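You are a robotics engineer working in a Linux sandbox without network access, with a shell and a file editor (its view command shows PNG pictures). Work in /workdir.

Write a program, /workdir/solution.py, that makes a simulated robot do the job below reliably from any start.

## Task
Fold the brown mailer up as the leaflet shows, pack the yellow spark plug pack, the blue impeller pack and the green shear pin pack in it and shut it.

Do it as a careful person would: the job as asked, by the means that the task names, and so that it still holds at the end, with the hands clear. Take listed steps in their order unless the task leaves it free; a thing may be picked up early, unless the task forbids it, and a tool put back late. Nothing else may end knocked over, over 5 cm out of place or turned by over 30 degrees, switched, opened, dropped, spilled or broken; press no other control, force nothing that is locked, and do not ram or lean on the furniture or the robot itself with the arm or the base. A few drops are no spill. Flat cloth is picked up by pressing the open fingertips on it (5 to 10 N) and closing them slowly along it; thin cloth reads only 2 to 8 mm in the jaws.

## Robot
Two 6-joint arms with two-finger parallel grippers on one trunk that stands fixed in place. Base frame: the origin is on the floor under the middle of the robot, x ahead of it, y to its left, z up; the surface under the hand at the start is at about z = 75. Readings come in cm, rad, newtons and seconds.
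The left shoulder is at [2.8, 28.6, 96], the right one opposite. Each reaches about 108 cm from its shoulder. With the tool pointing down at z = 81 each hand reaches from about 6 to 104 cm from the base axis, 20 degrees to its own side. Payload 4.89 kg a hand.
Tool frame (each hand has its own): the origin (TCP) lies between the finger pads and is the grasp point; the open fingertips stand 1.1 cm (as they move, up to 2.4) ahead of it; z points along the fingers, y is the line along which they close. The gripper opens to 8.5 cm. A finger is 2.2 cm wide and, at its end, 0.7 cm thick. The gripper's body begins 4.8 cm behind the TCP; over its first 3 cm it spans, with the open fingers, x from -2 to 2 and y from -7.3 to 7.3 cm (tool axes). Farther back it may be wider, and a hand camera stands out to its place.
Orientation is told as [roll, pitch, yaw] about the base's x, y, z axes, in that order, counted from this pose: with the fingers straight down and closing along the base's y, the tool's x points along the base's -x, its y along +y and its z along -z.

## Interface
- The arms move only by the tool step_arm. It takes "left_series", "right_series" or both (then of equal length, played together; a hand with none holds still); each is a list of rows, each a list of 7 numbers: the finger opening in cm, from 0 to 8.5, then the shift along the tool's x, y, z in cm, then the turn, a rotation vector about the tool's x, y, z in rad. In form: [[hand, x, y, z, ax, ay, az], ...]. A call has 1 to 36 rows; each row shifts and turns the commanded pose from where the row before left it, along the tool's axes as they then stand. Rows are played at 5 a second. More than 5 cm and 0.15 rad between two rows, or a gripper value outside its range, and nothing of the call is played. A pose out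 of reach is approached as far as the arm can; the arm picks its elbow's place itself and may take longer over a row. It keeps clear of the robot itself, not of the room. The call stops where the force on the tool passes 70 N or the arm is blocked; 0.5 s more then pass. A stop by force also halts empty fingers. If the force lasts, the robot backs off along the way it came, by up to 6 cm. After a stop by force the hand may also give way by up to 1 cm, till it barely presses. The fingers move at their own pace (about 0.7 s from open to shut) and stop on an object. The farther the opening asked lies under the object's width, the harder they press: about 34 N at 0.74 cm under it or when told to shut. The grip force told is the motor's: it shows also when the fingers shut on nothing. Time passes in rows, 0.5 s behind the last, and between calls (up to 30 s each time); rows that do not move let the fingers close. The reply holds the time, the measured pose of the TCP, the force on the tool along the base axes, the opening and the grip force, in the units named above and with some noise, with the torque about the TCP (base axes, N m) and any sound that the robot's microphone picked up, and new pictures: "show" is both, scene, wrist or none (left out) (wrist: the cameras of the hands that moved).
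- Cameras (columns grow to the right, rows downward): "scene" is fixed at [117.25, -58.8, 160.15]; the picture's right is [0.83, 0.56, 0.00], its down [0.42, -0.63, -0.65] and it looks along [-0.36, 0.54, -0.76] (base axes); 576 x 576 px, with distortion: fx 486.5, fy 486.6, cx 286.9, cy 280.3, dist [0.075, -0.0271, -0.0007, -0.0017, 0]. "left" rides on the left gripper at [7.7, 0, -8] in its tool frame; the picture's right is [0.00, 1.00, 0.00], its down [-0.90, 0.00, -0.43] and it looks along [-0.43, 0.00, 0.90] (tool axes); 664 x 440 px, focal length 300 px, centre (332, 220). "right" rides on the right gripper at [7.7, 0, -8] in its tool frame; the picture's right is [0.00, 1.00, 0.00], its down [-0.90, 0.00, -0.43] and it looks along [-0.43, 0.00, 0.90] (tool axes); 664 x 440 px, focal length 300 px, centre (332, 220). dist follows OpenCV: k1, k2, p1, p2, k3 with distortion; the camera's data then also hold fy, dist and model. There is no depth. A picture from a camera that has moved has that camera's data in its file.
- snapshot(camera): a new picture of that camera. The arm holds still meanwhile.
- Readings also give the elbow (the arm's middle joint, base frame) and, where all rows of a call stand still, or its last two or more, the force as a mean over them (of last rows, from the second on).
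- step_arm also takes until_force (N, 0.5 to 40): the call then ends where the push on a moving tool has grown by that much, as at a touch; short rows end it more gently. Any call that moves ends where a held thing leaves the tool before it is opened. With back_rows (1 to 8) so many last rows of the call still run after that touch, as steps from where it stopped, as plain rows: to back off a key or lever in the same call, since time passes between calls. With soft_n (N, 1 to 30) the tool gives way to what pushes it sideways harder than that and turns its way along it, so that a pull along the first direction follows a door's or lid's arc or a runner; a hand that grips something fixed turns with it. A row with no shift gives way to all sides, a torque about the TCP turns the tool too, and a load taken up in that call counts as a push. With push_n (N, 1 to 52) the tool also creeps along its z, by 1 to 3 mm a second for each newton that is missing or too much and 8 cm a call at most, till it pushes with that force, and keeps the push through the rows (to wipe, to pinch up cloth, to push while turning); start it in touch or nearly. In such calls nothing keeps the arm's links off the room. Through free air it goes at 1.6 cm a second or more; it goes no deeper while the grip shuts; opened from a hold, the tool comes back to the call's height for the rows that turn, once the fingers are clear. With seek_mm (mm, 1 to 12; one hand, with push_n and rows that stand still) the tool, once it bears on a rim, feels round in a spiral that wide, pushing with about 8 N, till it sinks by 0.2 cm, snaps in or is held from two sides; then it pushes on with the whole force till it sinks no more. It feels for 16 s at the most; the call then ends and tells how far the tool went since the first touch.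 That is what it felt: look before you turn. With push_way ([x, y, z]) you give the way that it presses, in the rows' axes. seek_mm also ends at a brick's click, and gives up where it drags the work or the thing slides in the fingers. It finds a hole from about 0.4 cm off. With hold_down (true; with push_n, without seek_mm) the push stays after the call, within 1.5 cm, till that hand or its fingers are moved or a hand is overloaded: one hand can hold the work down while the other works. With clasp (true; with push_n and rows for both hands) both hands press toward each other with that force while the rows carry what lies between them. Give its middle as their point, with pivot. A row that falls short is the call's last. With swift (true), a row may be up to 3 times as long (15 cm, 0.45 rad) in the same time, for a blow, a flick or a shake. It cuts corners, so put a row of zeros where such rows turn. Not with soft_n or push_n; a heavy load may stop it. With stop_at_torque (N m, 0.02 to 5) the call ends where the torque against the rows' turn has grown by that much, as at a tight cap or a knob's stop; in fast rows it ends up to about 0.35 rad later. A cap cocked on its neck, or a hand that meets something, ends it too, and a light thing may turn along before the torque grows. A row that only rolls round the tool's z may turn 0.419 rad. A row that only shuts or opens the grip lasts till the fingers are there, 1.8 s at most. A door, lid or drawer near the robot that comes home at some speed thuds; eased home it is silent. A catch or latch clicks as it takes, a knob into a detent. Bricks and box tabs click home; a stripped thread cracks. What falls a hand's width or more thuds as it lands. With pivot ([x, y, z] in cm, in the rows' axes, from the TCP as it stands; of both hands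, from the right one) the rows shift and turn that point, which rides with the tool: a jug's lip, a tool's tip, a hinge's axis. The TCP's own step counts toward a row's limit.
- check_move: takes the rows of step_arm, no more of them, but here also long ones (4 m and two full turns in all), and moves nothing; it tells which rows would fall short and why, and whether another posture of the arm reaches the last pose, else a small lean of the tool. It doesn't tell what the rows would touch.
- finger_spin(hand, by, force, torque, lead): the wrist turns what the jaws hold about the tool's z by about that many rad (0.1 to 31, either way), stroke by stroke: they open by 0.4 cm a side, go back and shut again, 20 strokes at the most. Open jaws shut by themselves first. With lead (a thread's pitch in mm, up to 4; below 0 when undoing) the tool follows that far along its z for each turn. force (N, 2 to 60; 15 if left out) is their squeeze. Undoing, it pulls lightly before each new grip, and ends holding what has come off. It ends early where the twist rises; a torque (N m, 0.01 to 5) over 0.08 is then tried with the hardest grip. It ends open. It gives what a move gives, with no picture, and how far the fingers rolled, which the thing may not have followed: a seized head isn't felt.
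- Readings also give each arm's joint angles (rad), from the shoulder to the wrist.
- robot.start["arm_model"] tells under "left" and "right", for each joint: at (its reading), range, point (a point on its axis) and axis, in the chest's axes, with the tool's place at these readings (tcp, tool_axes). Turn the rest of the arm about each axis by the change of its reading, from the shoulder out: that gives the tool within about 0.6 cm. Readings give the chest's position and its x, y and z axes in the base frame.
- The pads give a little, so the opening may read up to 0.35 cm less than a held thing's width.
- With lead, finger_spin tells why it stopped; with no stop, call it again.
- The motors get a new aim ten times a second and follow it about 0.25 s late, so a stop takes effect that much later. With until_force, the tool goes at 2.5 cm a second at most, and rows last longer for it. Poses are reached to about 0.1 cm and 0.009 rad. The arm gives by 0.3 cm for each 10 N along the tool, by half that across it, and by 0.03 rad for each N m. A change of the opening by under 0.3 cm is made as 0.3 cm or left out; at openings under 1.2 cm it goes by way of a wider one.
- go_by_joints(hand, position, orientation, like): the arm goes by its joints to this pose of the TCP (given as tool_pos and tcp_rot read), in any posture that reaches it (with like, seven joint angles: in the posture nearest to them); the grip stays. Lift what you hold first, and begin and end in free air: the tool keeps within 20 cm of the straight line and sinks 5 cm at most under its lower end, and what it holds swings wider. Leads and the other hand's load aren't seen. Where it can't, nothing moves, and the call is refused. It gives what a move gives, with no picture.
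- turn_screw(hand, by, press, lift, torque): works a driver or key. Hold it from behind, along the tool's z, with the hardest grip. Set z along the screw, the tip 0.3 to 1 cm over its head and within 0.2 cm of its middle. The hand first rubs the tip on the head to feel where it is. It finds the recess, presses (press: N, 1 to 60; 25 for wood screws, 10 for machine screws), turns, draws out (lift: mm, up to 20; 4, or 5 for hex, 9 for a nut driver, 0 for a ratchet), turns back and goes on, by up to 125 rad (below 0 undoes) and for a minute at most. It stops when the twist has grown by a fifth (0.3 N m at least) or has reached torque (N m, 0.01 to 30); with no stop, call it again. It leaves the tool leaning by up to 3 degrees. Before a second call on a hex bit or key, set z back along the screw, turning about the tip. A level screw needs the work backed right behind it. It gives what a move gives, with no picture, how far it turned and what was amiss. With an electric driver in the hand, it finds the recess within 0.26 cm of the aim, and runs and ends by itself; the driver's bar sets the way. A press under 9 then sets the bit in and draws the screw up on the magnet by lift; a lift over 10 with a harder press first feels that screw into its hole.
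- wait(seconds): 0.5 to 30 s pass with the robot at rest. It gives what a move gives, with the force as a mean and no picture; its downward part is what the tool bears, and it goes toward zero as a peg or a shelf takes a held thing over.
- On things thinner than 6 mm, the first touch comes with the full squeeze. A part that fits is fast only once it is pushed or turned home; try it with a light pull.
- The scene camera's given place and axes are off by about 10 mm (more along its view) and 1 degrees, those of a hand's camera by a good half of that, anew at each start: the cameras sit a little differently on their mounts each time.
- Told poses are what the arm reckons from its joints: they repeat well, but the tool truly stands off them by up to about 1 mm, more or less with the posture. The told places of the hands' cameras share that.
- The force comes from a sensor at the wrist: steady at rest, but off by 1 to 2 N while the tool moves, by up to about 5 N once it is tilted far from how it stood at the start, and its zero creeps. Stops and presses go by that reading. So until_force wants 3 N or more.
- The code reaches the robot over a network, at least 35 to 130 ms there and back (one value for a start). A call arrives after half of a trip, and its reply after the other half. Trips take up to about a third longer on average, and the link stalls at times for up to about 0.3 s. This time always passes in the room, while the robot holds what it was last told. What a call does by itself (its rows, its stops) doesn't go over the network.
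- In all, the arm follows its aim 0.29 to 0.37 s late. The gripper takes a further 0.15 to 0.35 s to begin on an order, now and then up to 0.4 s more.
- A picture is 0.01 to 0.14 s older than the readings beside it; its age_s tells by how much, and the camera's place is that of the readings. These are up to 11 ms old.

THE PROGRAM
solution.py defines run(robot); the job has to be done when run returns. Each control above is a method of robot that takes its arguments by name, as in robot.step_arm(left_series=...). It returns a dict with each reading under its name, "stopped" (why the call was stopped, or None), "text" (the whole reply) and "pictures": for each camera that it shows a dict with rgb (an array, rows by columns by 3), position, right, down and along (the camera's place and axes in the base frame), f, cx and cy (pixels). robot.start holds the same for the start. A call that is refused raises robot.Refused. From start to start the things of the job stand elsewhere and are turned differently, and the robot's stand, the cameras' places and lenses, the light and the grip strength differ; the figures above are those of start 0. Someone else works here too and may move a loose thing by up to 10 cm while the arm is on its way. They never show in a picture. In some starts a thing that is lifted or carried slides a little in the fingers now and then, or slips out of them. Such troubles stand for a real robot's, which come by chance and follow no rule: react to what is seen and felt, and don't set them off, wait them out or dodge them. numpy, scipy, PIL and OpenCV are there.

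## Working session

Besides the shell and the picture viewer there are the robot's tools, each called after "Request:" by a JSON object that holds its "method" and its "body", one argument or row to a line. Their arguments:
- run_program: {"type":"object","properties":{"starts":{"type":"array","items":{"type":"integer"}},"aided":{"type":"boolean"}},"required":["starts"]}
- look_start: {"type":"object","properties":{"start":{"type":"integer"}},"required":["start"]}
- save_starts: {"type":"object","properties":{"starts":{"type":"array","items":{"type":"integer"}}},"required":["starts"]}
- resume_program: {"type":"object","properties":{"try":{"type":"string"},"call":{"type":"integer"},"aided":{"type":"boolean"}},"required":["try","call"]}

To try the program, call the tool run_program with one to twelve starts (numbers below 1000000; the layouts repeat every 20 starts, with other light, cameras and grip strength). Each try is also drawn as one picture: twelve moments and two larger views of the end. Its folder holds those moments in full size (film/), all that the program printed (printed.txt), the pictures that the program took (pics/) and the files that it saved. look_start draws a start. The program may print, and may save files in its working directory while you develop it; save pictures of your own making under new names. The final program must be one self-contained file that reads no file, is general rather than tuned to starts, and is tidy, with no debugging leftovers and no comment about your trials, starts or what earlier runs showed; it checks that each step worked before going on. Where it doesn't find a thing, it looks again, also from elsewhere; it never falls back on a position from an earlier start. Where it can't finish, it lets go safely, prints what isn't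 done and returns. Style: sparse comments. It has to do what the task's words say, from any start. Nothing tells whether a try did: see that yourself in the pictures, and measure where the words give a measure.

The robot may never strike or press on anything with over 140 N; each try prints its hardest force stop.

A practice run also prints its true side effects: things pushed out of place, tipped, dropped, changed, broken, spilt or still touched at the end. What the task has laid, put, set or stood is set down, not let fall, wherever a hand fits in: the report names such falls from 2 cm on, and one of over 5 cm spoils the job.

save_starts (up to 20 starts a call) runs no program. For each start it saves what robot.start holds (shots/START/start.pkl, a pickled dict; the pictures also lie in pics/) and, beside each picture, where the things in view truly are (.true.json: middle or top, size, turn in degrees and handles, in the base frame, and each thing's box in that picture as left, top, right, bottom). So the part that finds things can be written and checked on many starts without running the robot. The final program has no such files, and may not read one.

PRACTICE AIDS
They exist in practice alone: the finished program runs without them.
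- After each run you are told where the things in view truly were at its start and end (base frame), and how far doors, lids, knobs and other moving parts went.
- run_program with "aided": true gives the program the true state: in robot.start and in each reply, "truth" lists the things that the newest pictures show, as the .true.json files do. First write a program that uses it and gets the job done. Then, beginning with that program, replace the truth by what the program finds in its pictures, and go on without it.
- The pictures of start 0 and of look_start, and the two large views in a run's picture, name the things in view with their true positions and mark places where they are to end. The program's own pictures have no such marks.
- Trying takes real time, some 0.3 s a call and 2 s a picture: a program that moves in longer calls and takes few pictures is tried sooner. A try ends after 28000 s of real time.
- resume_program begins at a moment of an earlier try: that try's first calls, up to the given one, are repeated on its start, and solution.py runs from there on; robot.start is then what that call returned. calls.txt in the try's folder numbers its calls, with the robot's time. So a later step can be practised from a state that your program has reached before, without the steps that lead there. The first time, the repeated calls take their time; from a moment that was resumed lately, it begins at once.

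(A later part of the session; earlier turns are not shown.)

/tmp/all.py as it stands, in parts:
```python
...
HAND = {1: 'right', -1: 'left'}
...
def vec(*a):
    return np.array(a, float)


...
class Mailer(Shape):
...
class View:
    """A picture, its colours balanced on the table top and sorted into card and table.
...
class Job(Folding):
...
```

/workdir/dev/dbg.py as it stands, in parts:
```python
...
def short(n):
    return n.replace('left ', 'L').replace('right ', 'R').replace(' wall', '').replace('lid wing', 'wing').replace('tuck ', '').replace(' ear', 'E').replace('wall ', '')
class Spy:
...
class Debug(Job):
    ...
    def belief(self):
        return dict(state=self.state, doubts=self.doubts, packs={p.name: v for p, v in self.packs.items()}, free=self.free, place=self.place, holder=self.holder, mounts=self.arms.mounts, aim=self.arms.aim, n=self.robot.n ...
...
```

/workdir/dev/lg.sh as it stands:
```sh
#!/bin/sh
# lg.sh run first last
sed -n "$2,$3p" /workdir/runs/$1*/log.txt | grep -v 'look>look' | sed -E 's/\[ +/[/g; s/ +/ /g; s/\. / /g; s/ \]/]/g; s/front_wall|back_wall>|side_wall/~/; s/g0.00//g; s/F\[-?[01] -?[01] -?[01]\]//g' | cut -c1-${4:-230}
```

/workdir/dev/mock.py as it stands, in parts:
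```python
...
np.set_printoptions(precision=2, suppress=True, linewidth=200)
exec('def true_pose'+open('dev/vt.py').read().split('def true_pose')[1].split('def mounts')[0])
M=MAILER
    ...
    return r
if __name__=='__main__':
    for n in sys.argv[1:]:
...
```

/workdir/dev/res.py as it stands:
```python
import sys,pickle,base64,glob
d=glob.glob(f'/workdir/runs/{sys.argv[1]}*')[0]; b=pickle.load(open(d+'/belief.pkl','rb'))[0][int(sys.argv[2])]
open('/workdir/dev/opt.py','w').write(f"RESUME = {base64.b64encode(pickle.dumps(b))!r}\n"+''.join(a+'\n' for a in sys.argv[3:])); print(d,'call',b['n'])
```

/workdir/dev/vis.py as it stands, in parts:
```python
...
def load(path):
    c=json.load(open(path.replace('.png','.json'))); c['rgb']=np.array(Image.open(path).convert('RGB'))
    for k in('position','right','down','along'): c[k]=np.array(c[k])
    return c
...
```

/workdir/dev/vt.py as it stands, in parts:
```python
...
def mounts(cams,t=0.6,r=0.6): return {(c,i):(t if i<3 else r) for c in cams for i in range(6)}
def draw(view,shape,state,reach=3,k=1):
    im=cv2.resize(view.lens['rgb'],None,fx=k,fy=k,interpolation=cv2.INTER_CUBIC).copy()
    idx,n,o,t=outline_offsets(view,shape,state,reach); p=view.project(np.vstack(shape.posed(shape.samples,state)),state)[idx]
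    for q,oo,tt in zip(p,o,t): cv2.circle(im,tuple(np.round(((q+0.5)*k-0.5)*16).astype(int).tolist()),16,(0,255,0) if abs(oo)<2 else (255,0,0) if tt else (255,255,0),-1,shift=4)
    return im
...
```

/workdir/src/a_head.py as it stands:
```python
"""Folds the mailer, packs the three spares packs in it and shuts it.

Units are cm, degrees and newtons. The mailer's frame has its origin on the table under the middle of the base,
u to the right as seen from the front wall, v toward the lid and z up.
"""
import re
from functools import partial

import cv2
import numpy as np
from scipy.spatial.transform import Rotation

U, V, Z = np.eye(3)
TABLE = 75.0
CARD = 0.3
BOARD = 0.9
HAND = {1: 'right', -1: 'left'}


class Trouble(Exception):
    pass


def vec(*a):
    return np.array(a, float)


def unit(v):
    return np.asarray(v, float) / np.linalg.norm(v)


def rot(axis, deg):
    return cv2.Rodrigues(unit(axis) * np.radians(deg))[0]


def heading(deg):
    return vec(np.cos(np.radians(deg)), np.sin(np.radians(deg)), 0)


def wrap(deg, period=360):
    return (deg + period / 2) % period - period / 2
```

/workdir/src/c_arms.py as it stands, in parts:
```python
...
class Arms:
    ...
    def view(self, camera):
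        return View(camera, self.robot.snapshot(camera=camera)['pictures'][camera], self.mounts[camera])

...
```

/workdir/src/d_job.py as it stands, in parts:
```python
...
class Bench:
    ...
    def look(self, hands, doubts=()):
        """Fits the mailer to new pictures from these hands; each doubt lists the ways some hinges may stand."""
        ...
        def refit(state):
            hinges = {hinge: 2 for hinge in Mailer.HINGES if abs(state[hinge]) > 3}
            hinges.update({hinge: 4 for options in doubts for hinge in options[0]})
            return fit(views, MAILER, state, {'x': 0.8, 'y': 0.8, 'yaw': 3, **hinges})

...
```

```bash
cd /workdir; dev/lg.sh 046 1 100 260
```

```text
== 4 rolling the left side wall after call 141 t=276
142 277s ~>slide R[4.72 -5.89 3.34]g0.28 | front=90 back=83 RfrontE=90 RbackE=86 LfrontE=85 LbackE=83 x=50.2 y=17.9 yaw=-89.4 
143 280s ~ L[-25.95 -0.22 8.7] | 
 look 145 [(156, 0.96)] {'LfrontE': 5.0, 'x': 0.06, 'y': -0.05, 'yaw': 0.3}
146 283s ~>tilt R[5.2 -6.29 5.65]g0.28 | front=85 Router=5 Rtop=2 x=50.1 y=17.7 
148 284s ~ R[5.42 -6.35 5.48]F[5 -1 -2]g0.32 L[-20.11 0.1 3.02]F[-5 1 2] | Router=2 Louter=6 Ltop=10 Linner=10 x=50.0 y=17.2 
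149 286s ~>lower R[4.53 -6.2 3.43]F[3 1 2]g0.32 | front=90 Louter=21 Linner=8 x=50.3 y=17.8 
150 294s ~ L[-8.84 0.04 1.83]F[0 -2 1]g3.92 | LfrontE=90 LbackE=89 Louter=88 Ltop=74 Linner=78 x=50.2 
151 297s ~>lock L[-10 -0.05 1.64]g0.91 | Louter=90 Ltop=69 Linner=111 y=17.9 
152 298s ~>lock>square_back_wall>release>set_gap R[4.56 -6.25 3.44]g3.46 | 
153 300s ~>lock>square_back_wall>release R[6.97 -6.23 9.94]g3.46 | 
154 303s ~>lock>square_back_wall R[9.93 1.6 7.34]g3.01 | 
155 304s ~>lock>square_back_wall R[9.94 2.65 2.48]g3.01 | 
156 306s ~>lock>square_back_wall>set_gap R[9.95 2.66 2.43]g0.28 | RbackE=90 
157 309s ~>lock>square_back_wall R[9.89 2.45 1.93]F[2 -4 16]g0.32 | 
158 310s ~>lock R[9.89 2.45 1.93]F[1 -3 16]g0.32 L[-10.02 -0.06 1.63]F[-1 -5 18]g0.91 | 
159 312s ~>lock R[9.89 2.46 1.93]F[1 -2 15]g0.32 L[-10.04 0.03 1.33]F[-1 -7 25]g0.91 | 
160 313s ~>lock R[9.9 2.46 1.93]F[1 -2 15]g0.32 L[-10.01 0.13 0.76]F[1 -4 26]g0.91 | back=91 Ltop=72 Linner=108 
161 314s ~>lock>relax R[9.89 2.46 1.93]F[2 -3 15]g0.32 L[-10.01 0.12 0.75]F[0 -1 2]g0.91 | 
162 316s ~>lock>set_gap R[9.88 2.47 1.93]F[2 -3 16]g0.32 L[-9.99 0.1 0.73]g2.55 | 
163 318s ~>lock R[9.88 2.47 1.92]F[1 -3 16]g0.32 L[-9.82 0.05 8.48]g2.55 | 
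164 320s ~>lock R[9.87 2.48 1.92]F[1 -3 16]g0.32 L[-9.79 0.01 7.24] | 
165 322s ~>lock R[9.88 2.48 1.93]F[1 -2 16]g0.28 L[-9.76 0.05 6.62]F[0 -3 13] | Ltop=79 Linner=100 
166 324s ~>lock R[9.88 2.49 1.93]F[1 -2 15]g0.28 L[-9.76 0.05 6.59]F[-1 -6 24] | Ltop=81 Linner=98 heard: click, click
167 325s ~ R[9.87 2.5 1.92]F[2 -3 16]g0.32 L[-14.04 -2 16.02] | front=88 
168 327s ~>relax R[9.81 2.44 1.89]g2.48 | RbackE=86 
169 330s ~ R[21.92 -4.04 14.01] | 
 look 171 [(80, 0.99), (80, 0.99), (80, 0.99)] {'x': 0.05, 'y': -0.09, 'yaw': -0.2}
== 5 rolling the right side wall after call 171 t=330
172 334s ~>grip L[-16.05 -6.2 13.95]g3.99 | 
 look 174 [(122, 0.92)] {'x': -0.03, 'y': -0.14, 'yaw': -0.1}
175 336s ~>grip L[-6.82 -6.22 10]g3.99 | 
176 338s ~>grip>clasp L[-4.56 -6.09 3.06]g3.99 | 
177 340s ~>grip>clasp>set_gap L[-4.5 -6.07 2.92]g0.28 | front=89 
178 341s ~>slide L[-4.47 -6.06 2.92]F[0 -2 2]g0.28 | y=18.1 
179 342s ~ R[25.96 -0.05 10] | 
 look 181 [(146, 0.93)] {'x': 0.04, 'y': 0.37, 'yaw': -0.7}
182 345s ~>tilt L[-4.67 -6.35 4.09]g0.28 | x=49.9 y=18.3 
184 347s ~ R[20.01 0.05 3.07]F[6 1 1] L[-4.85 -6.39 4]F[-5 -2 -2]g0.32 | Router=7 Rtop=12 Rinner=12 y=19.0 
185 348s ~>lower L[-3.98 -6.28 2.93]F[-2 -1 2]g0.32 | Router=22 Rtop=10 Rinner=9 y=18.2 
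186 355s ~ R[8.92 0.15 3.06]F[11 2 10]g7.59 L[-4.17 -6.3 2.9]F[-9 -3 0]g0.32 | RbackE=90 Router=90 Rtop=99 Rinner=37 x=50.1 y=18.5 
187 363s ~>lock R[9.78 -0.04 2.77]F[-2 0 4]g7.46 | Rinner=43 y=18.1 yaw=-90.6 
TROUBLE the inner wall is not down
188 365s withdraw>relax R[9.56 -0 3.79]F[1 -2 20]g7.84 | Router=88 Rtop=96 Rinner=33 
189 368s withdraw R[9.7 -0.1 20.85]g8.50 | Rinner=22 
190 369s withdraw>relax L[-3.95 -6.26 2.93]g2.27 | 
191 372s withdraw L[-6.79 -6.31 19.7]g2.27 | RbackE=88 Router=51 Rtop=58 y=18.2 
192 376s withdraw R[25.86 -4.13 19.95] L[-26.1 -3.93 19.95] | 
 look 195 BAD [(142, 0.62), (189, 0.94), (190, 0.93)] {'Rtop': -20.5, 'Rinner': 43.1, 'x': 0.13, 'y': -0.02, 'yaw': -0.2}
196 380s ~>grip L[-16.09 -6.28 13.97]g3.99 | 
 look 198 [(162, 0.96)] {'x': 0.01, 'y': -0.11, 'yaw': 0.0}
199 382s ~>grip L[-6.86 -6.35 10]g3.99 | 
200 384s ~>grip>clasp L[-4.61 -6.16 2.99]g3.99 | 
201 386s ~>grip>clasp>set_gap L[-4.56 -6.15 2.84]g0.28 | 
202 387s ~>slide L[-4.48 -6.2 2.87]g0.28 | x=49.9 y=18.1 
203 388s ~ R[25.9 -0.04 9.99] | 
 look 205 BAD [(81, 0.99)] {'Louter': 4.6, 'x': 0.12, 'y': 0.52, 'yaw': -0.1}
206 396s ~ R[8.71 0.01 1.78]F[0 0 2]g3.92 | RbackE=90 Router=90 Rtop=99 Rinner=50 
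207 399s ~>lock R[9.73 -0.04 1.79]F[-4 -1 3]g1.85 | Rtop=78 Rinner=91 y=18.0 
TROUBLE the inner wall is not down
end {'front': 90.0, 'back': 90.8, 'lid': 0.1, 'flap': -0.0, 'RfrontE': 89.5, 'RbackE': 89.5, 'Rwing': 1.0, 'Router': 89.1, 'Rtop': 78.3, 'Rinner': 91.1, 'LfrontE': 89.6, 'LbackE': 89.6, 'Lwing': 0.9, 'Louter': 89.6, 'Ltop': 80.8, 'Linner': 98.4, 'x': np.float6
```

View /workdir/runs/046_start3/film.png

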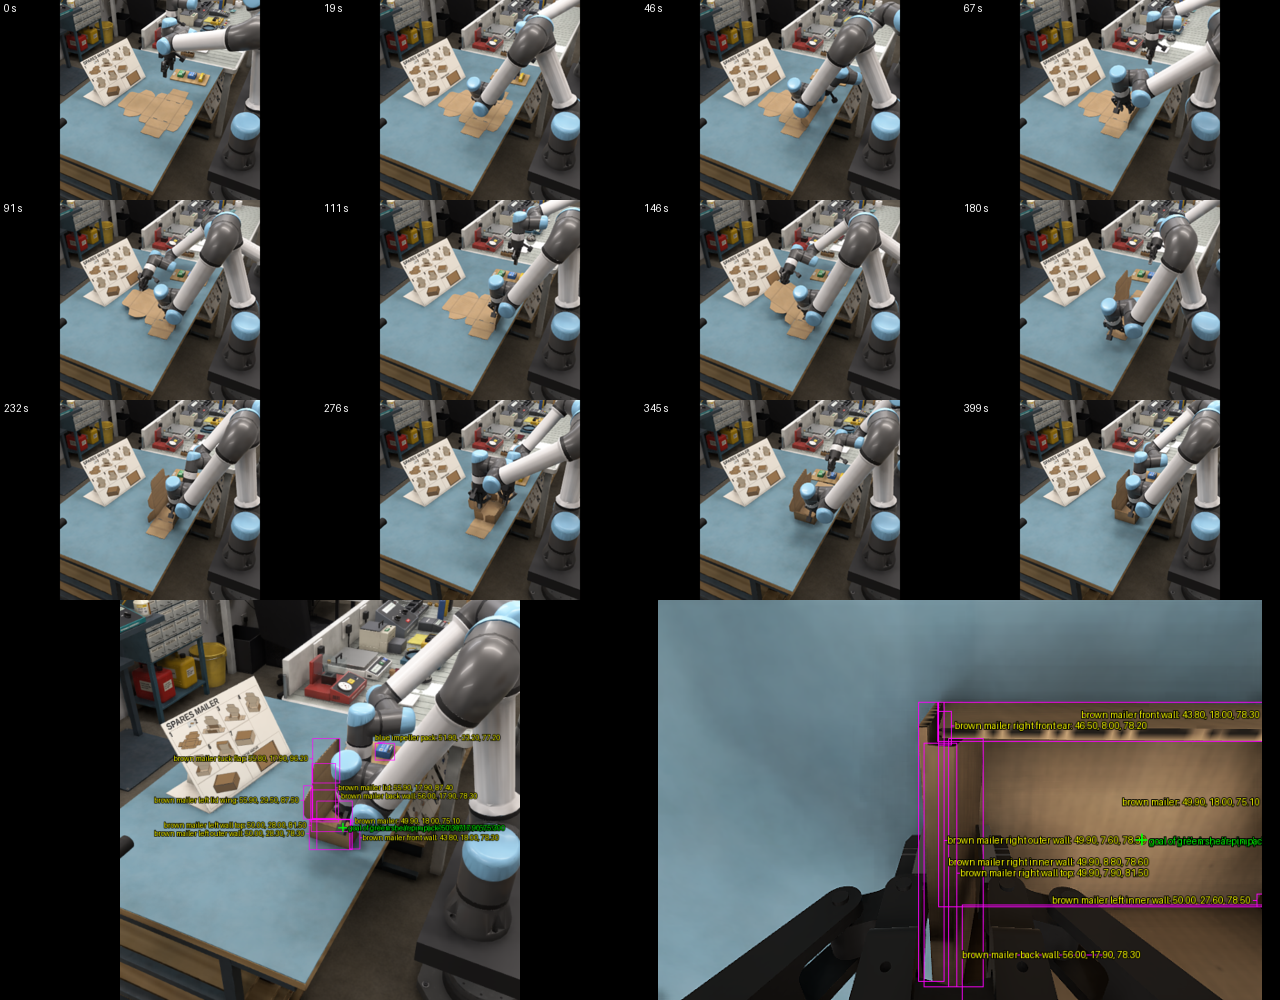

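```bash
cd /workdir && cat > dev/rl.py <<'E'
"""Replays the looks of runs offline: rl.py run... [-d n]"""
import sys, os, pickle, glob, json; sys.path.insert(0,'dev')
exec(''.join(open(f'src/{n}').read() for n in sorted(os.listdir('src'))))
import vis
np.set_printoptions(precision=2, suppress=True, linewidth=200)
exec('def draw'+open('dev/vt.py').read().split('def draw')[1])
def short(n): return n.replace('left ', 'L').replace('right ', 'R').replace(' wall', '').replace('lid wing', 'wing').replace('tuck ', '').replace(' ear', 'E').replace('wall ', '')
def pictures(d):
    calls=[int(l.split()[0]) for l in open(d+'/calls.txt') if 'snapshot' in l]
    pics=[p for p in sorted(glob.glob(d+'/pics/*.png')) if not os.path.basename(p).startswith('000')]
    return dict(zip(calls[::-1],pics[::-1]))
def looks(run):
    d=glob.glob(f'runs/{run}*')[0]; P=pictures(d)
    for L in pickle.load(open(d+'/belief.pkl','rb'))[1]:
        ps=[P[c] for c in sorted(P) if c<=L['n']][-len(L['hands']):]
        L['views']=[View(HAND[k],vis.load(p),L['mounts'][HAND[k]]) for k,p in zip(L['hands'],ps)]; L['run']=run; yield L
class A:
    def __init__(s,views): s.v={v.camera:v for v in views}
    def view(s,c): return s.v[c]
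def replay(L,doubts=None):
    b=Job.__new__(Job); b.arms=A(L['views']); b.move=lambda *a:None; b.state=dict(L['prior'])
    try: b.look(L['hands'],L['doubts'] if doubts is None else doubts); ok=True
    except Trouble: ok=False
    return b.state,ok
if __name__=='__main__':
    E=[]
    for run in [a for a in sys.argv[1:] if a[0]=='0']:
        for L in looks(run):
            st,ok=replay(L); t=L['true']
            if 'x' not in t: continue
            e=vec(*[st[k]-t[k] for k in('x','y','yaw')]); E.append(e); big={short(h):round(st[h]-v) for h,v in t.items() if h in Mailer.HINGES and abs(st[h]-v)>6}
            if '-v' in sys.argv or not ok or big or np.any(abs(e)>(.25,.25,1)): print(run,L['n'],L['hands'],'' if ok else 'FAIL',e,big)
    E=np.array(E); print(len(E),'rms',np.sqrt((E**2).mean(0)),'max',abs(E).max(0))
E
time python3 dev/rl.py 045 046; python3 - <<'E'
p='/workdir/src/d_job.py'; s=open(p).read()
s=s.replace("hinges = {hinge: 2 for hinge in Mailer.HINGES if abs(state[hinge]) > 3}","hinges = {hinge: 2 if abs(state[hinge]) > 5 else 1 for hinge in Mailer.HINGES}")
open(p,'w').write(s)
E
time python3 dev/rl.py 045 046
```

```text
045 113 [1]  [-0.    0.26 -0.27] {}
045 141 [-1]  [-0.22  0.08 -0.47] {'LbackE': 7}
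046 181 [1]  [ 0.04  0.37 -0.68] {}
046 195 [1, -1]  [ 0.13 -0.02 -0.15] {'Rtop': -20, 'Rinner': 43}
046 205 [1]  [ 0.12  0.52 -0.09] {}
29 rms [0.1  0.16 0.26] max [0.23 0.52 0.68]
045 113 [1]  [ 0.    0.26 -0.28] {}
045 141 [-1]  [-0.17  0.09 -0.26] {'LbackE': 7}
046 181 [1]  [ 0.04  0.27 -0.7 ] {}
046 195 [1, -1]  [ 0.14 -0.03 -0.03] {'Rtop': -20, 'Rinner': 43}
046 205 [1]  [ 0.12  0.55 -0.09] {}
29 rms [0.09 0.16 0.23] max [0.23 0.55 0.7 ]
real	0m4.730s
user	0m4.452s
sys	0m0.293s

real	0m6.120s
user	0m6.079s
sys	0m0.244s
```

```bash
cd /workdir && wc -l src/*.py dev/*.py && cat src/a_head.py src/c_arms.py
```

```text
    41 src/a_head.py
   270 src/b_see.py
   140 src/c_arms.py
   217 src/d_job.py
   221 src/e_fold.py
   226 src/f_shut.py
   103 dev/dbg.py
    34 dev/e1.py
    25 dev/e10.py
     5 dev/e11.py
    16 dev/e12.py
     7 dev/e13.py
     7 dev/e14.py
     6 dev/e15.py
     7 dev/e16.py
    24 dev/e17.py
     7 dev/e18.py
     7 dev/e19.py
    27 dev/e2.py
     8 dev/e20.py
    20 dev/e21.py
    12 dev/e22.py
     7 dev/e23.py
    11 dev/e24.py
    29 dev/e3.py
    30 dev/e4.py
    27 dev/e5.py
    39 dev/e6.py
    31 dev/e7.py
    26 dev/e8.py
    25 dev/e9.py
    77 dev/lib0.py
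    55 dev/lib1.py
   152 dev/lib2.py
    62 dev/lib3.py
   108 dev/mock.py
     1 dev/opt.py
     3 dev/res.py
    33 dev/rl.py
    11 dev/stats.py
    16 dev/t1.py
    20 dev/t2.py
    24 dev/t3.py
    15 dev/t4.py
    13 dev/t5.py
    14 dev/t6.py
    16 dev/t7.py
    13 dev/top.py
    37 dev/vis.py
    35 dev/vt.py
  2360 total
"""Folds the mailer, packs the three spares packs in it and shuts it.

Units are cm, degrees and newtons. The mailer's frame has its origin on the table under the middle of the base,
u to the right as seen from the front wall, v toward the lid and z up.
"""
import re
from functools import partial

import cv2
import numpy as np
from scipy.spatial.transform import Rotation

U, V, Z = np.eye(3)
TABLE = 75.0
CARD = 0.3
BOARD = 0.9
HAND = {1: 'right', -1: 'left'}


class Trouble(Exception):
    pass


def vec(*a):
    return np.array(a, float)


def unit(v):
    return np.asarray(v, float) / np.linalg.norm(v)


def rot(axis, deg):
    return cv2.Rodrigues(unit(axis) * np.radians(deg))[0]


def heading(deg):
    return vec(np.cos(np.radians(deg)), np.sin(np.radians(deg)), 0)


def wrap(deg, period=360):
    return (deg + period / 2) % period - period / 2


# ---------------------------------------------------------------- the arms

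def tip_length(gap):
    """How far the fingertips stand ahead of the TCP at this opening."""
    return np.sqrt(5.75 ** 2 - (gap / 2 - 0.55) ** 2) - 3.3


def tip_extent(R, way):
    return 1.1 * abs(R[:, 0] @ way) + 0.7 * abs(R[:, 1] @ way)


def tool(camera=-90, lean_u=0, lean_v=0):
    """Tool axes: pointing down with the camera toward that heading, then the wrist leant toward u and v."""
    x = heading(camera)
    R = np.column_stack([x, np.cross(-Z, x), -Z])
    lean = np.hypot(lean_u, lean_v)
    return rot((-lean_v, lean_u, 0), lean) @ R if lean > 1e-6 else R


def outward(k, lean=0):
    return tool(90 - 90 * k, lean * k)


def moved(pose, shift=(0, 0, 0), gap=None):
    return pose[0] + shift, pose[1], pose[2] if gap is None else gap


def trace(start, route, step, turn):
    """One pose (position, axes, opening) a row; a number in the route stands for so many rows at rest."""
    path = []
    for goal in route:
        if isinstance(goal, int):
            path += [start] * goal
            continue
        shift, spin = goal[0] - start[0], Rotation.from_matrix(start[1].T @ goal[1]).as_rotvec()
        n = int(np.ceil(max(np.linalg.norm(shift) / step, np.linalg.norm(spin) / turn, 1) - 1e-6))
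        path += [(start[0] + shift * i / n, start[1] @ Rotation.from_rotvec(spin * i / n).as_matrix(), goal[2])
                 for i in range(1, n + 1)]
        start = goal
    return path


def rows(start, path):
    return [[float(np.clip(b[2], 0, 8.5)), *(a[1].T @ (b[0] - a[0])).tolist(),
             *Rotation.from_matrix(a[1].T @ b[1]).as_rotvec().tolist()] for a, b in zip([start] + path, path)]


def padded(paths):
    count = max(map(len, paths.values()))
    return {k: path + path[-1:] * (count - len(path)) for k, path in paths.items()}, count


class Arms:
    """The hands are 1 (right) and -1 (left), like the sides of the mailer."""

    def __init__(self, robot):
        self.robot, self.reply, self.clicks = robot, robot.start, 0
        self.mounts = {camera: np.zeros(6) for camera in ('scene', 'left', 'right')}
        self.aim = {k: (*self.pose(k), self.gap(k)) for k in HAND}

    def pose(self, k):
        turn = Rotation.from_euler('xyz', self.reply[HAND[k] + '_tcp_rot']).as_matrix()
        return np.array(self.reply[HAND[k] + '_tool_pos'], float), turn @ np.diag([-1.0, 1, -1])

    def force(self, k):
        return np.array(self.reply[HAND[k] + '_contact_force'], float)

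    def gap(self, k):
        return float(np.clip(self.reply[HAND[k] + '_finger_gap'], 0, 8.5))

    def note(self, reply):
        self.reply = reply
        self.clicks += sum(sounds.count('click') for sounds in re.findall('heard:.*', reply['text']))

    def sync(self, k):
        self.aim[k] = (*self.pose(k), self.aim[k][2])

    def move(self, routes, step=4.0, turn=0.14, carrying=False, **options):
        """Plays the hands' routes together. Returns whether that ended early, at a touch that was asked for."""
        paths, count = padded({k: trace(self.aim[k], route, step, turn) for k, route in routes.items()})
        for first in range(0, count, 36):
            series = {HAND[k] + '_series': rows(self.aim[k], path[first:first + 36]) for k, path in paths.items()}
            self.note(self.robot.step_arm(**series, **options))
            stopped = self.reply['stopped'] or ''
            row = re.search(r'row (\d+)', stopped)
            last = min(first + (int(row[1]) if row else 36), count) - 1
            self.aim.update({k: path[last] for k, path in paths.items()})
            if stopped:
                for k in HAND:
                    self.sync(k)
                if 'as was asked' in stopped:
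                    return True
                if 'held thing left' in stopped and not carrying:
                    return self.move({k: path[last:] for k, path in paths.items()}, step, turn, **options)
                raise Trouble(stopped)
            for k in paths:
                if f'{HAND[k]} hand out of reach' in self.reply['text'] and self.astray(k) > 0.6:
                    self.sync(k)
                    raise Trouble(f'the {HAND[k]} hand does not reach')
        for k in paths:
            if np.linalg.norm(self.force(k)) < 3 and self.astray(k) > 0.3:
                self.sync(k)
        return False

    def astray(self, k):
        """How far the hand stands off its aim, beyond what the force on it accounts for."""
        (p, R), (q, Q, _) = self.pose(k), self.aim[k]
        turned = Rotation.from_matrix(R.T @ Q).magnitude()
        return max(np.linalg.norm(p - q), 12 * turned) - np.linalg.norm(self.force(k)) / 20

    def reaches(self, routes):
        series = {HAND[k] + '_series': rows(self.aim[k], path) for k, path in padded(routes)[0].items()}
        return 'fall short' not in self.robot.check_move(**series)['text']

    def go(self, k, *route, **options):
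        return self.move({k: route}, **options)

    def set_gap(self, k, gap):
        self.go(k, moved(self.aim[k], gap=gap))
        return self.gap(k)

    def relax(self, k, gap):
        """Takes the load off the hand where it stands, and sets its opening."""
        self.go(k, (self.pose(k)[0], self.aim[k][1], gap))

    def drawn_back(self, k, by):
        return moved(self.aim[k], -by * self.aim[k][1][:, 2])

    def wait(self, seconds):
        self.note(self.robot.wait(seconds=seconds))

    def view(self, camera):
        return View(camera, self.robot.snapshot(camera=camera)['pictures'][camera], self.mounts[camera])

    def overview(self):
        if self.reply is self.robot.start:
            return [View(camera, picture, self.mounts[camera]) for camera, picture in self.reply['pictures'].items()]
        return [self.view(camera) for camera in self.mounts]
```

```bash
cd /workdir && cat src/d_job.py
```

```text
# ---------------------------------------------------------------- finding and holding the mailer

FLAT = dict(x=65.0, y=0.0, yaw=-90.0, z=0.0, roll=0.0, **dict.fromkeys(Mailer.HINGES, 0.0))
GRID = np.stack(np.meshgrid(np.arange(0.0, 130), np.arange(-100.0, 100), [TABLE], indexing='ij'), -1)[:, :, 0]


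def angles(hinge, low, high, step=6):
    return [{hinge: angle} for angle in range(low, high + 1, step)]


def hinged(origin, out, up, r, deg):
    """The point at r along a panel that has turned from out toward up, and the normal of its outer face."""
    c, s = np.cos(np.radians(deg)), np.sin(np.radians(deg))
    return origin + r * (out * c + up * s), out * s - up * c


def require(condition, trouble):
    if not condition:
        raise Trouble(trouble)


class Bench:
    def __init__(self, robot):
        self.robot, self.arms = robot, Arms(robot)
        self.go, self.move = self.arms.go, self.arms.move
        self.state, self.doubts, self.packs = dict(FLAT), [], {}
        self.free = self.place = self.holder = self.picked = None

    @property
    def axes(self):
        return rot(Z, self.state['yaw'])

    def point(self, local):
        return vec(self.state['x'], self.state['y'], TABLE) + self.axes @ local

    def local(self, point):
        return (point - self.point((0, 0, 0))) @ self.axes

    def at(self, tips, R, gap=0.0, opening=None):
        """The pose with the middle of the fingertips, when they are gap apart, at that place in the mailer's frame."""
        return self.point(tips - R[:, 2] * tip_length(gap)), self.axes @ R, gap if opening is None else opening

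    def touching(self, R, point, normal):
        tips = point + normal * (CARD / 2 + tip_extent(R, normal))
        return self.at(np.maximum(tips, (-np.inf, -np.inf, 0.15 + tip_extent(R, Z))), R)

    def parked(self, k):
        return self.at((26 * k, -4, 20), tool())

    def tips(self, k):
        p, R = self.arms.pose(k)
        return self.local(p + R[:, 2] * tip_length(self.arms.gap(k)))

    def force(self, k):
        return self.arms.force(k) @ self.axes

    def survey(self):
        for x, y in (55, 22), (75, 22), (45, 45), (60, 30):
            if self.calibrate(self.arms.overview()):
                return
            self.move({k: [(vec(x, -k * y, TABLE + 32), tool(180), 0), 2] for k in HAND})
        raise Trouble('the flat mailer is not in sight')

    def calibrate(self, overview):
        """Finds the blank, and from three more views a hand how its camera really sits; maps table and packs."""
        spread = {'x': 3, 'y': 3, 'yaw': 8, **{(camera, i): 0.6 for camera in HAND.values() for i in range(6)}}
        rough, agree, share = find(overview, MAILER, FLAT, 54, 3, range(-180, 180, 10),
                                   {**spread, **{('scene', i): 1.2 for i in range(6)}})
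        if agree < 120 or share < 0.75:
            return False
        self.state, views = {**FLAT, 'x': rough['x'], 'y': rough['y']}, []
        for u, v, z, turned, lean in (17, -3, 25, False, 0), (16, 4, 22, True, 0), (24, -2, 14, False, 45):
            self.move({k: [self.at((u * k, v, z), outward(k) if turned else tool(lean_u=lean * k)), 2] for k in HAND})
            views += [self.arms.view(camera) for camera in HAND.values()]
        state = fit(views, MAILER, {**self.state, 'yaw': rough['yaw']}, spread)[0]
        if any(fit([view], MAILER, state, {'x': 0.01}, [3])[2] < 0.75 for view in views):
            return False
        for camera in HAND.values():
            self.arms.mounts[camera] += [state.pop((camera, i)) for i in range(6)]
        self.state = state
        views += [view for view in overview if view.camera != 'scene']
        free = morph(sum(sample(view.table, view.project(GRID, {})) for view in views) > 0, cv2.MORPH_OPEN, 3)
        blank = np.zeros(free.shape, np.uint8)
        for corners in MAILER.posed(MAILER.corners, state):
            cv2.fillConvexPoly(blank, cv2.convexHull(np.int32(np.round(corners - GRID[0, 0])[:, 1::-1])), 1)
        self.free = morph(free | morph(blank, cv2.MORPH_DILATE, 3), cv2.MORPH_CLOSE, 3)
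        for pack in GREEN, YELLOW, BLUE:
            self.packs[pack] = self.spot(pack, views, state, 54)
        return True

    def spot(self, pack, views, near, reach):
        """The pack's pose within reach of near, on the board, the table or the mailer's base; None if not seen."""
        state = {'x': near['x'], 'y': near['y'], 'z': BOARD, 'yaw': 0}
        spread = {'x': 1, 'y': 1, 'yaw': 15, 'z': 0.05}
        state, agree, share = find(views, pack, state, reach, 1.5, range(0, 180, 30), spread)
        place = vec(state['x'], state['y'], TABLE)
        cell = np.clip(np.round(place - GRID[0, 0])[:2].astype(int), 0, np.array(self.free.shape) - 1)
        if self.free[tuple(cell)]:
            boxed = np.all(abs(self.local(place)) < (10, 6, 1))
            state, agree, share = fit(views, pack, {**state, 'z': CARD if boxed else 0}, spread)
        return state if agree > 18 and share > 0.4 else None

    def room(self, areas, x, y, yaw):
        """The pose near this one in which these areas (u0, u1, v0, v1) of the mailer's frame lie on free table."""
        local = (GRID[:101, :101] - GRID[50, 50]) @ rot(Z, yaw)
        u, v = local[..., 0], local[..., 1]
        needed = np.any([(u >= u0) & (u <= u1) & (v >= v0) & (v <= v1) for u0, u1, v0, v1 in areas], 0)
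        cost = cv2.filter2D(np.float32(~self.free), -1, np.float32(needed))
        cost += 0.4 * (GRID[..., 0] - x) ** 2 + abs(GRID[..., 1] - y)
        return (*GRID[np.unravel_index(cost.argmin(), cost.shape)][:2], yaw)

    def look(self, hands, doubts=()):
        """Fits the mailer to new pictures from these hands; each doubt lists the ways some hinges may stand."""
        self.move({k: [1] for k in hands})
        views = [self.arms.view(HAND[k]) for k in hands]

        def refit(state):
            hinges = {hinge: 2 if abs(state[hinge]) > 5 else 1 for hinge in Mailer.HINGES}
            hinges.update({hinge: 4 for options in doubts for hinge in options[0]})
            return fit(views, MAILER, state, {'x': 0.8, 'y': 0.8, 'yaw': 3, **hinges})

        for displaced in False, True:
            state = self.state
            if displaced:
                yaws = state['yaw'] + np.arange(-40, 41, 8)
                state = find(views, MAILER, state, 14, 2, yaws, {'x': 1, 'y': 1, 'yaw': 4})[0]
            state, agree, share = refit(state)
            for _ in range(2 if doubts else 0):
                for options in doubts:
                    state = choose(views, state, options)
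                state, agree, share = refit(state)
            if agree > 30 and share > 0.8:
                self.state = state
                return views
        raise Trouble('the mailer does not look as expected')

    def press(self, k, u, v, R, force, gap=0):
        """Holds the card down at (u, v) so that it bears on the hand with about that force."""
        height, force = CARD + 0.05 + 1.1 * abs(R[2, 0]), self.axes @ force
        self.go(k, self.at((u, v, 9), R, gap), self.at((u, v, height + 0.9), R, gap),
                self.at((u, v, height + 0.1), R, gap), 2)
        zero = self.arms.force(k)
        self.go(k, moved(self.arms.aim[k], -force[2] / 30 * vec(0.15, 0, 1)), 2, step=0.35)
        self.go(k, moved(self.arms.aim[k], (self.arms.force(k) - zero - force) / 30), 2)
        require(self.arms.force(k)[2] - zero[2] > force[2] / 2, 'the card is not held down')

    def lift_off(self, k, by=10):
        self.go(k, (self.arms.pose(k)[0], *self.arms.aim[k][1:]), self.arms.drawn_back(k, by))

    def grip(self, k):
        """Takes the front wall from above; only then the other hand lets go of it."""
        if self.holder == k and self.arms.gap(k) > 0.15:
            return
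        self.go(k, self.at((16 * k, -6.3, 14), outward(k, 20), 4))
        if self.holder != -k:
            self.look([k])
        self.go(k, self.at((6.8 * k, -6.3, 10), outward(k, 20), 4))
        self.clasp(k)
        if self.holder == -k:
            self.release()
            self.go(-k, self.at((-20 * k, -6, 14), tool(lean_u=-45 * k)))
        self.holder = k

    def clasp(self, k):
        self.go(k, self.at((4.5 * k, -6.15, 3), outward(k, 20), 4), 1, step=1.5)
        require(0.15 < self.arms.set_gap(k, 0) < 0.7, 'the front wall is not in the fingers')
        self.state['front wall'] = 90

    def release(self):
        k, self.holder = self.holder, None
        self.arms.set_gap(k, 3.5)
        self.go(k, self.arms.drawn_back(k, 7))

    def slide(self, x, y, last):
        """Draws the mailer to that place by its front wall, and then turns it to that yaw."""
        p, R, _ = self.arms.aim[self.holder]
        p, R, route = self.local(p), self.axes.T @ R, []
        self.state.update(x=x, y=y)
        for yaw in np.linspace(self.state['yaw'], last, 2 + int(abs(self.state['yaw'] - last) / 10)):
            self.state['yaw'] = yaw
            route.append((self.point(p), self.axes @ R, 0))
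        self.go(self.holder, *route, step=2, turn=0.08)

    def tilt(self, side, about, deg):
        """The holder rolls the mailer about a line that far off its middle, to raise this side; returns its pose."""
        options = [{'roll': side * t, 'z': about * np.sin(np.radians(t))} for t in np.linspace(0, deg, 7)]
        for _ in range(3):
            p, R, _ = level = self.arms.aim[self.holder]
            turn, pivot = rot(self.axes @ -V, side * deg), self.point(-U * side * about)
            self.go(self.holder, (pivot + turn @ (p - pivot), turn @ R, 0), 2, step=1)
            if abs(choose([self.arms.view(HAND[side])], {**self.state, **options[-1]}, options)['roll']) > 0.7 * deg:
                return level
            self.lower(level, regrip=True)
            self.look([side])
        raise Trouble('the mailer slips in the fingers')

    def lower(self, level, regrip=False):
        if self.go(self.holder, level, step=1, until_force=10) or regrip:
            self.arms.set_gap(self.holder, 4)
            self.clasp(self.holder)

    def withdraw(self):
        """Sets down a held pack, unloads the card, and takes the hands clear; the holder goes last."""
        if self.picked and self.arms.gap(1) > self.arms.aim[1][2] + 0.3:
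            above = [moved(pose, Z * (TABLE + 13 - pose[0][2])) for pose in (self.arms.aim[1], self.picked)]
            self.go(1, *above, moved(self.picked, Z * 4))
            self.go(1, moved(self.picked, -Z * 0.3), step=0.3, until_force=4)
        self.picked = None
        for k in sorted(HAND, key=lambda k: (k == self.holder, self.arms.force(k)[2] > 8)):
            self.arms.relax(k, min(self.arms.gap(k) + 2, 8.5) if self.arms.gap(k) > 0.15 else 0)
            if self.tips(k)[2] < 19 or abs(self.tips(k)[0]) < 20:
                back = self.arms.drawn_back(k, 8)
                self.go(k, back, moved(back, Z * max(0, TABLE + 22 - back[0][2])), step=1.5)
        self.holder = None
        self.move({k: [self.parked(k)] for k in HAND})
```

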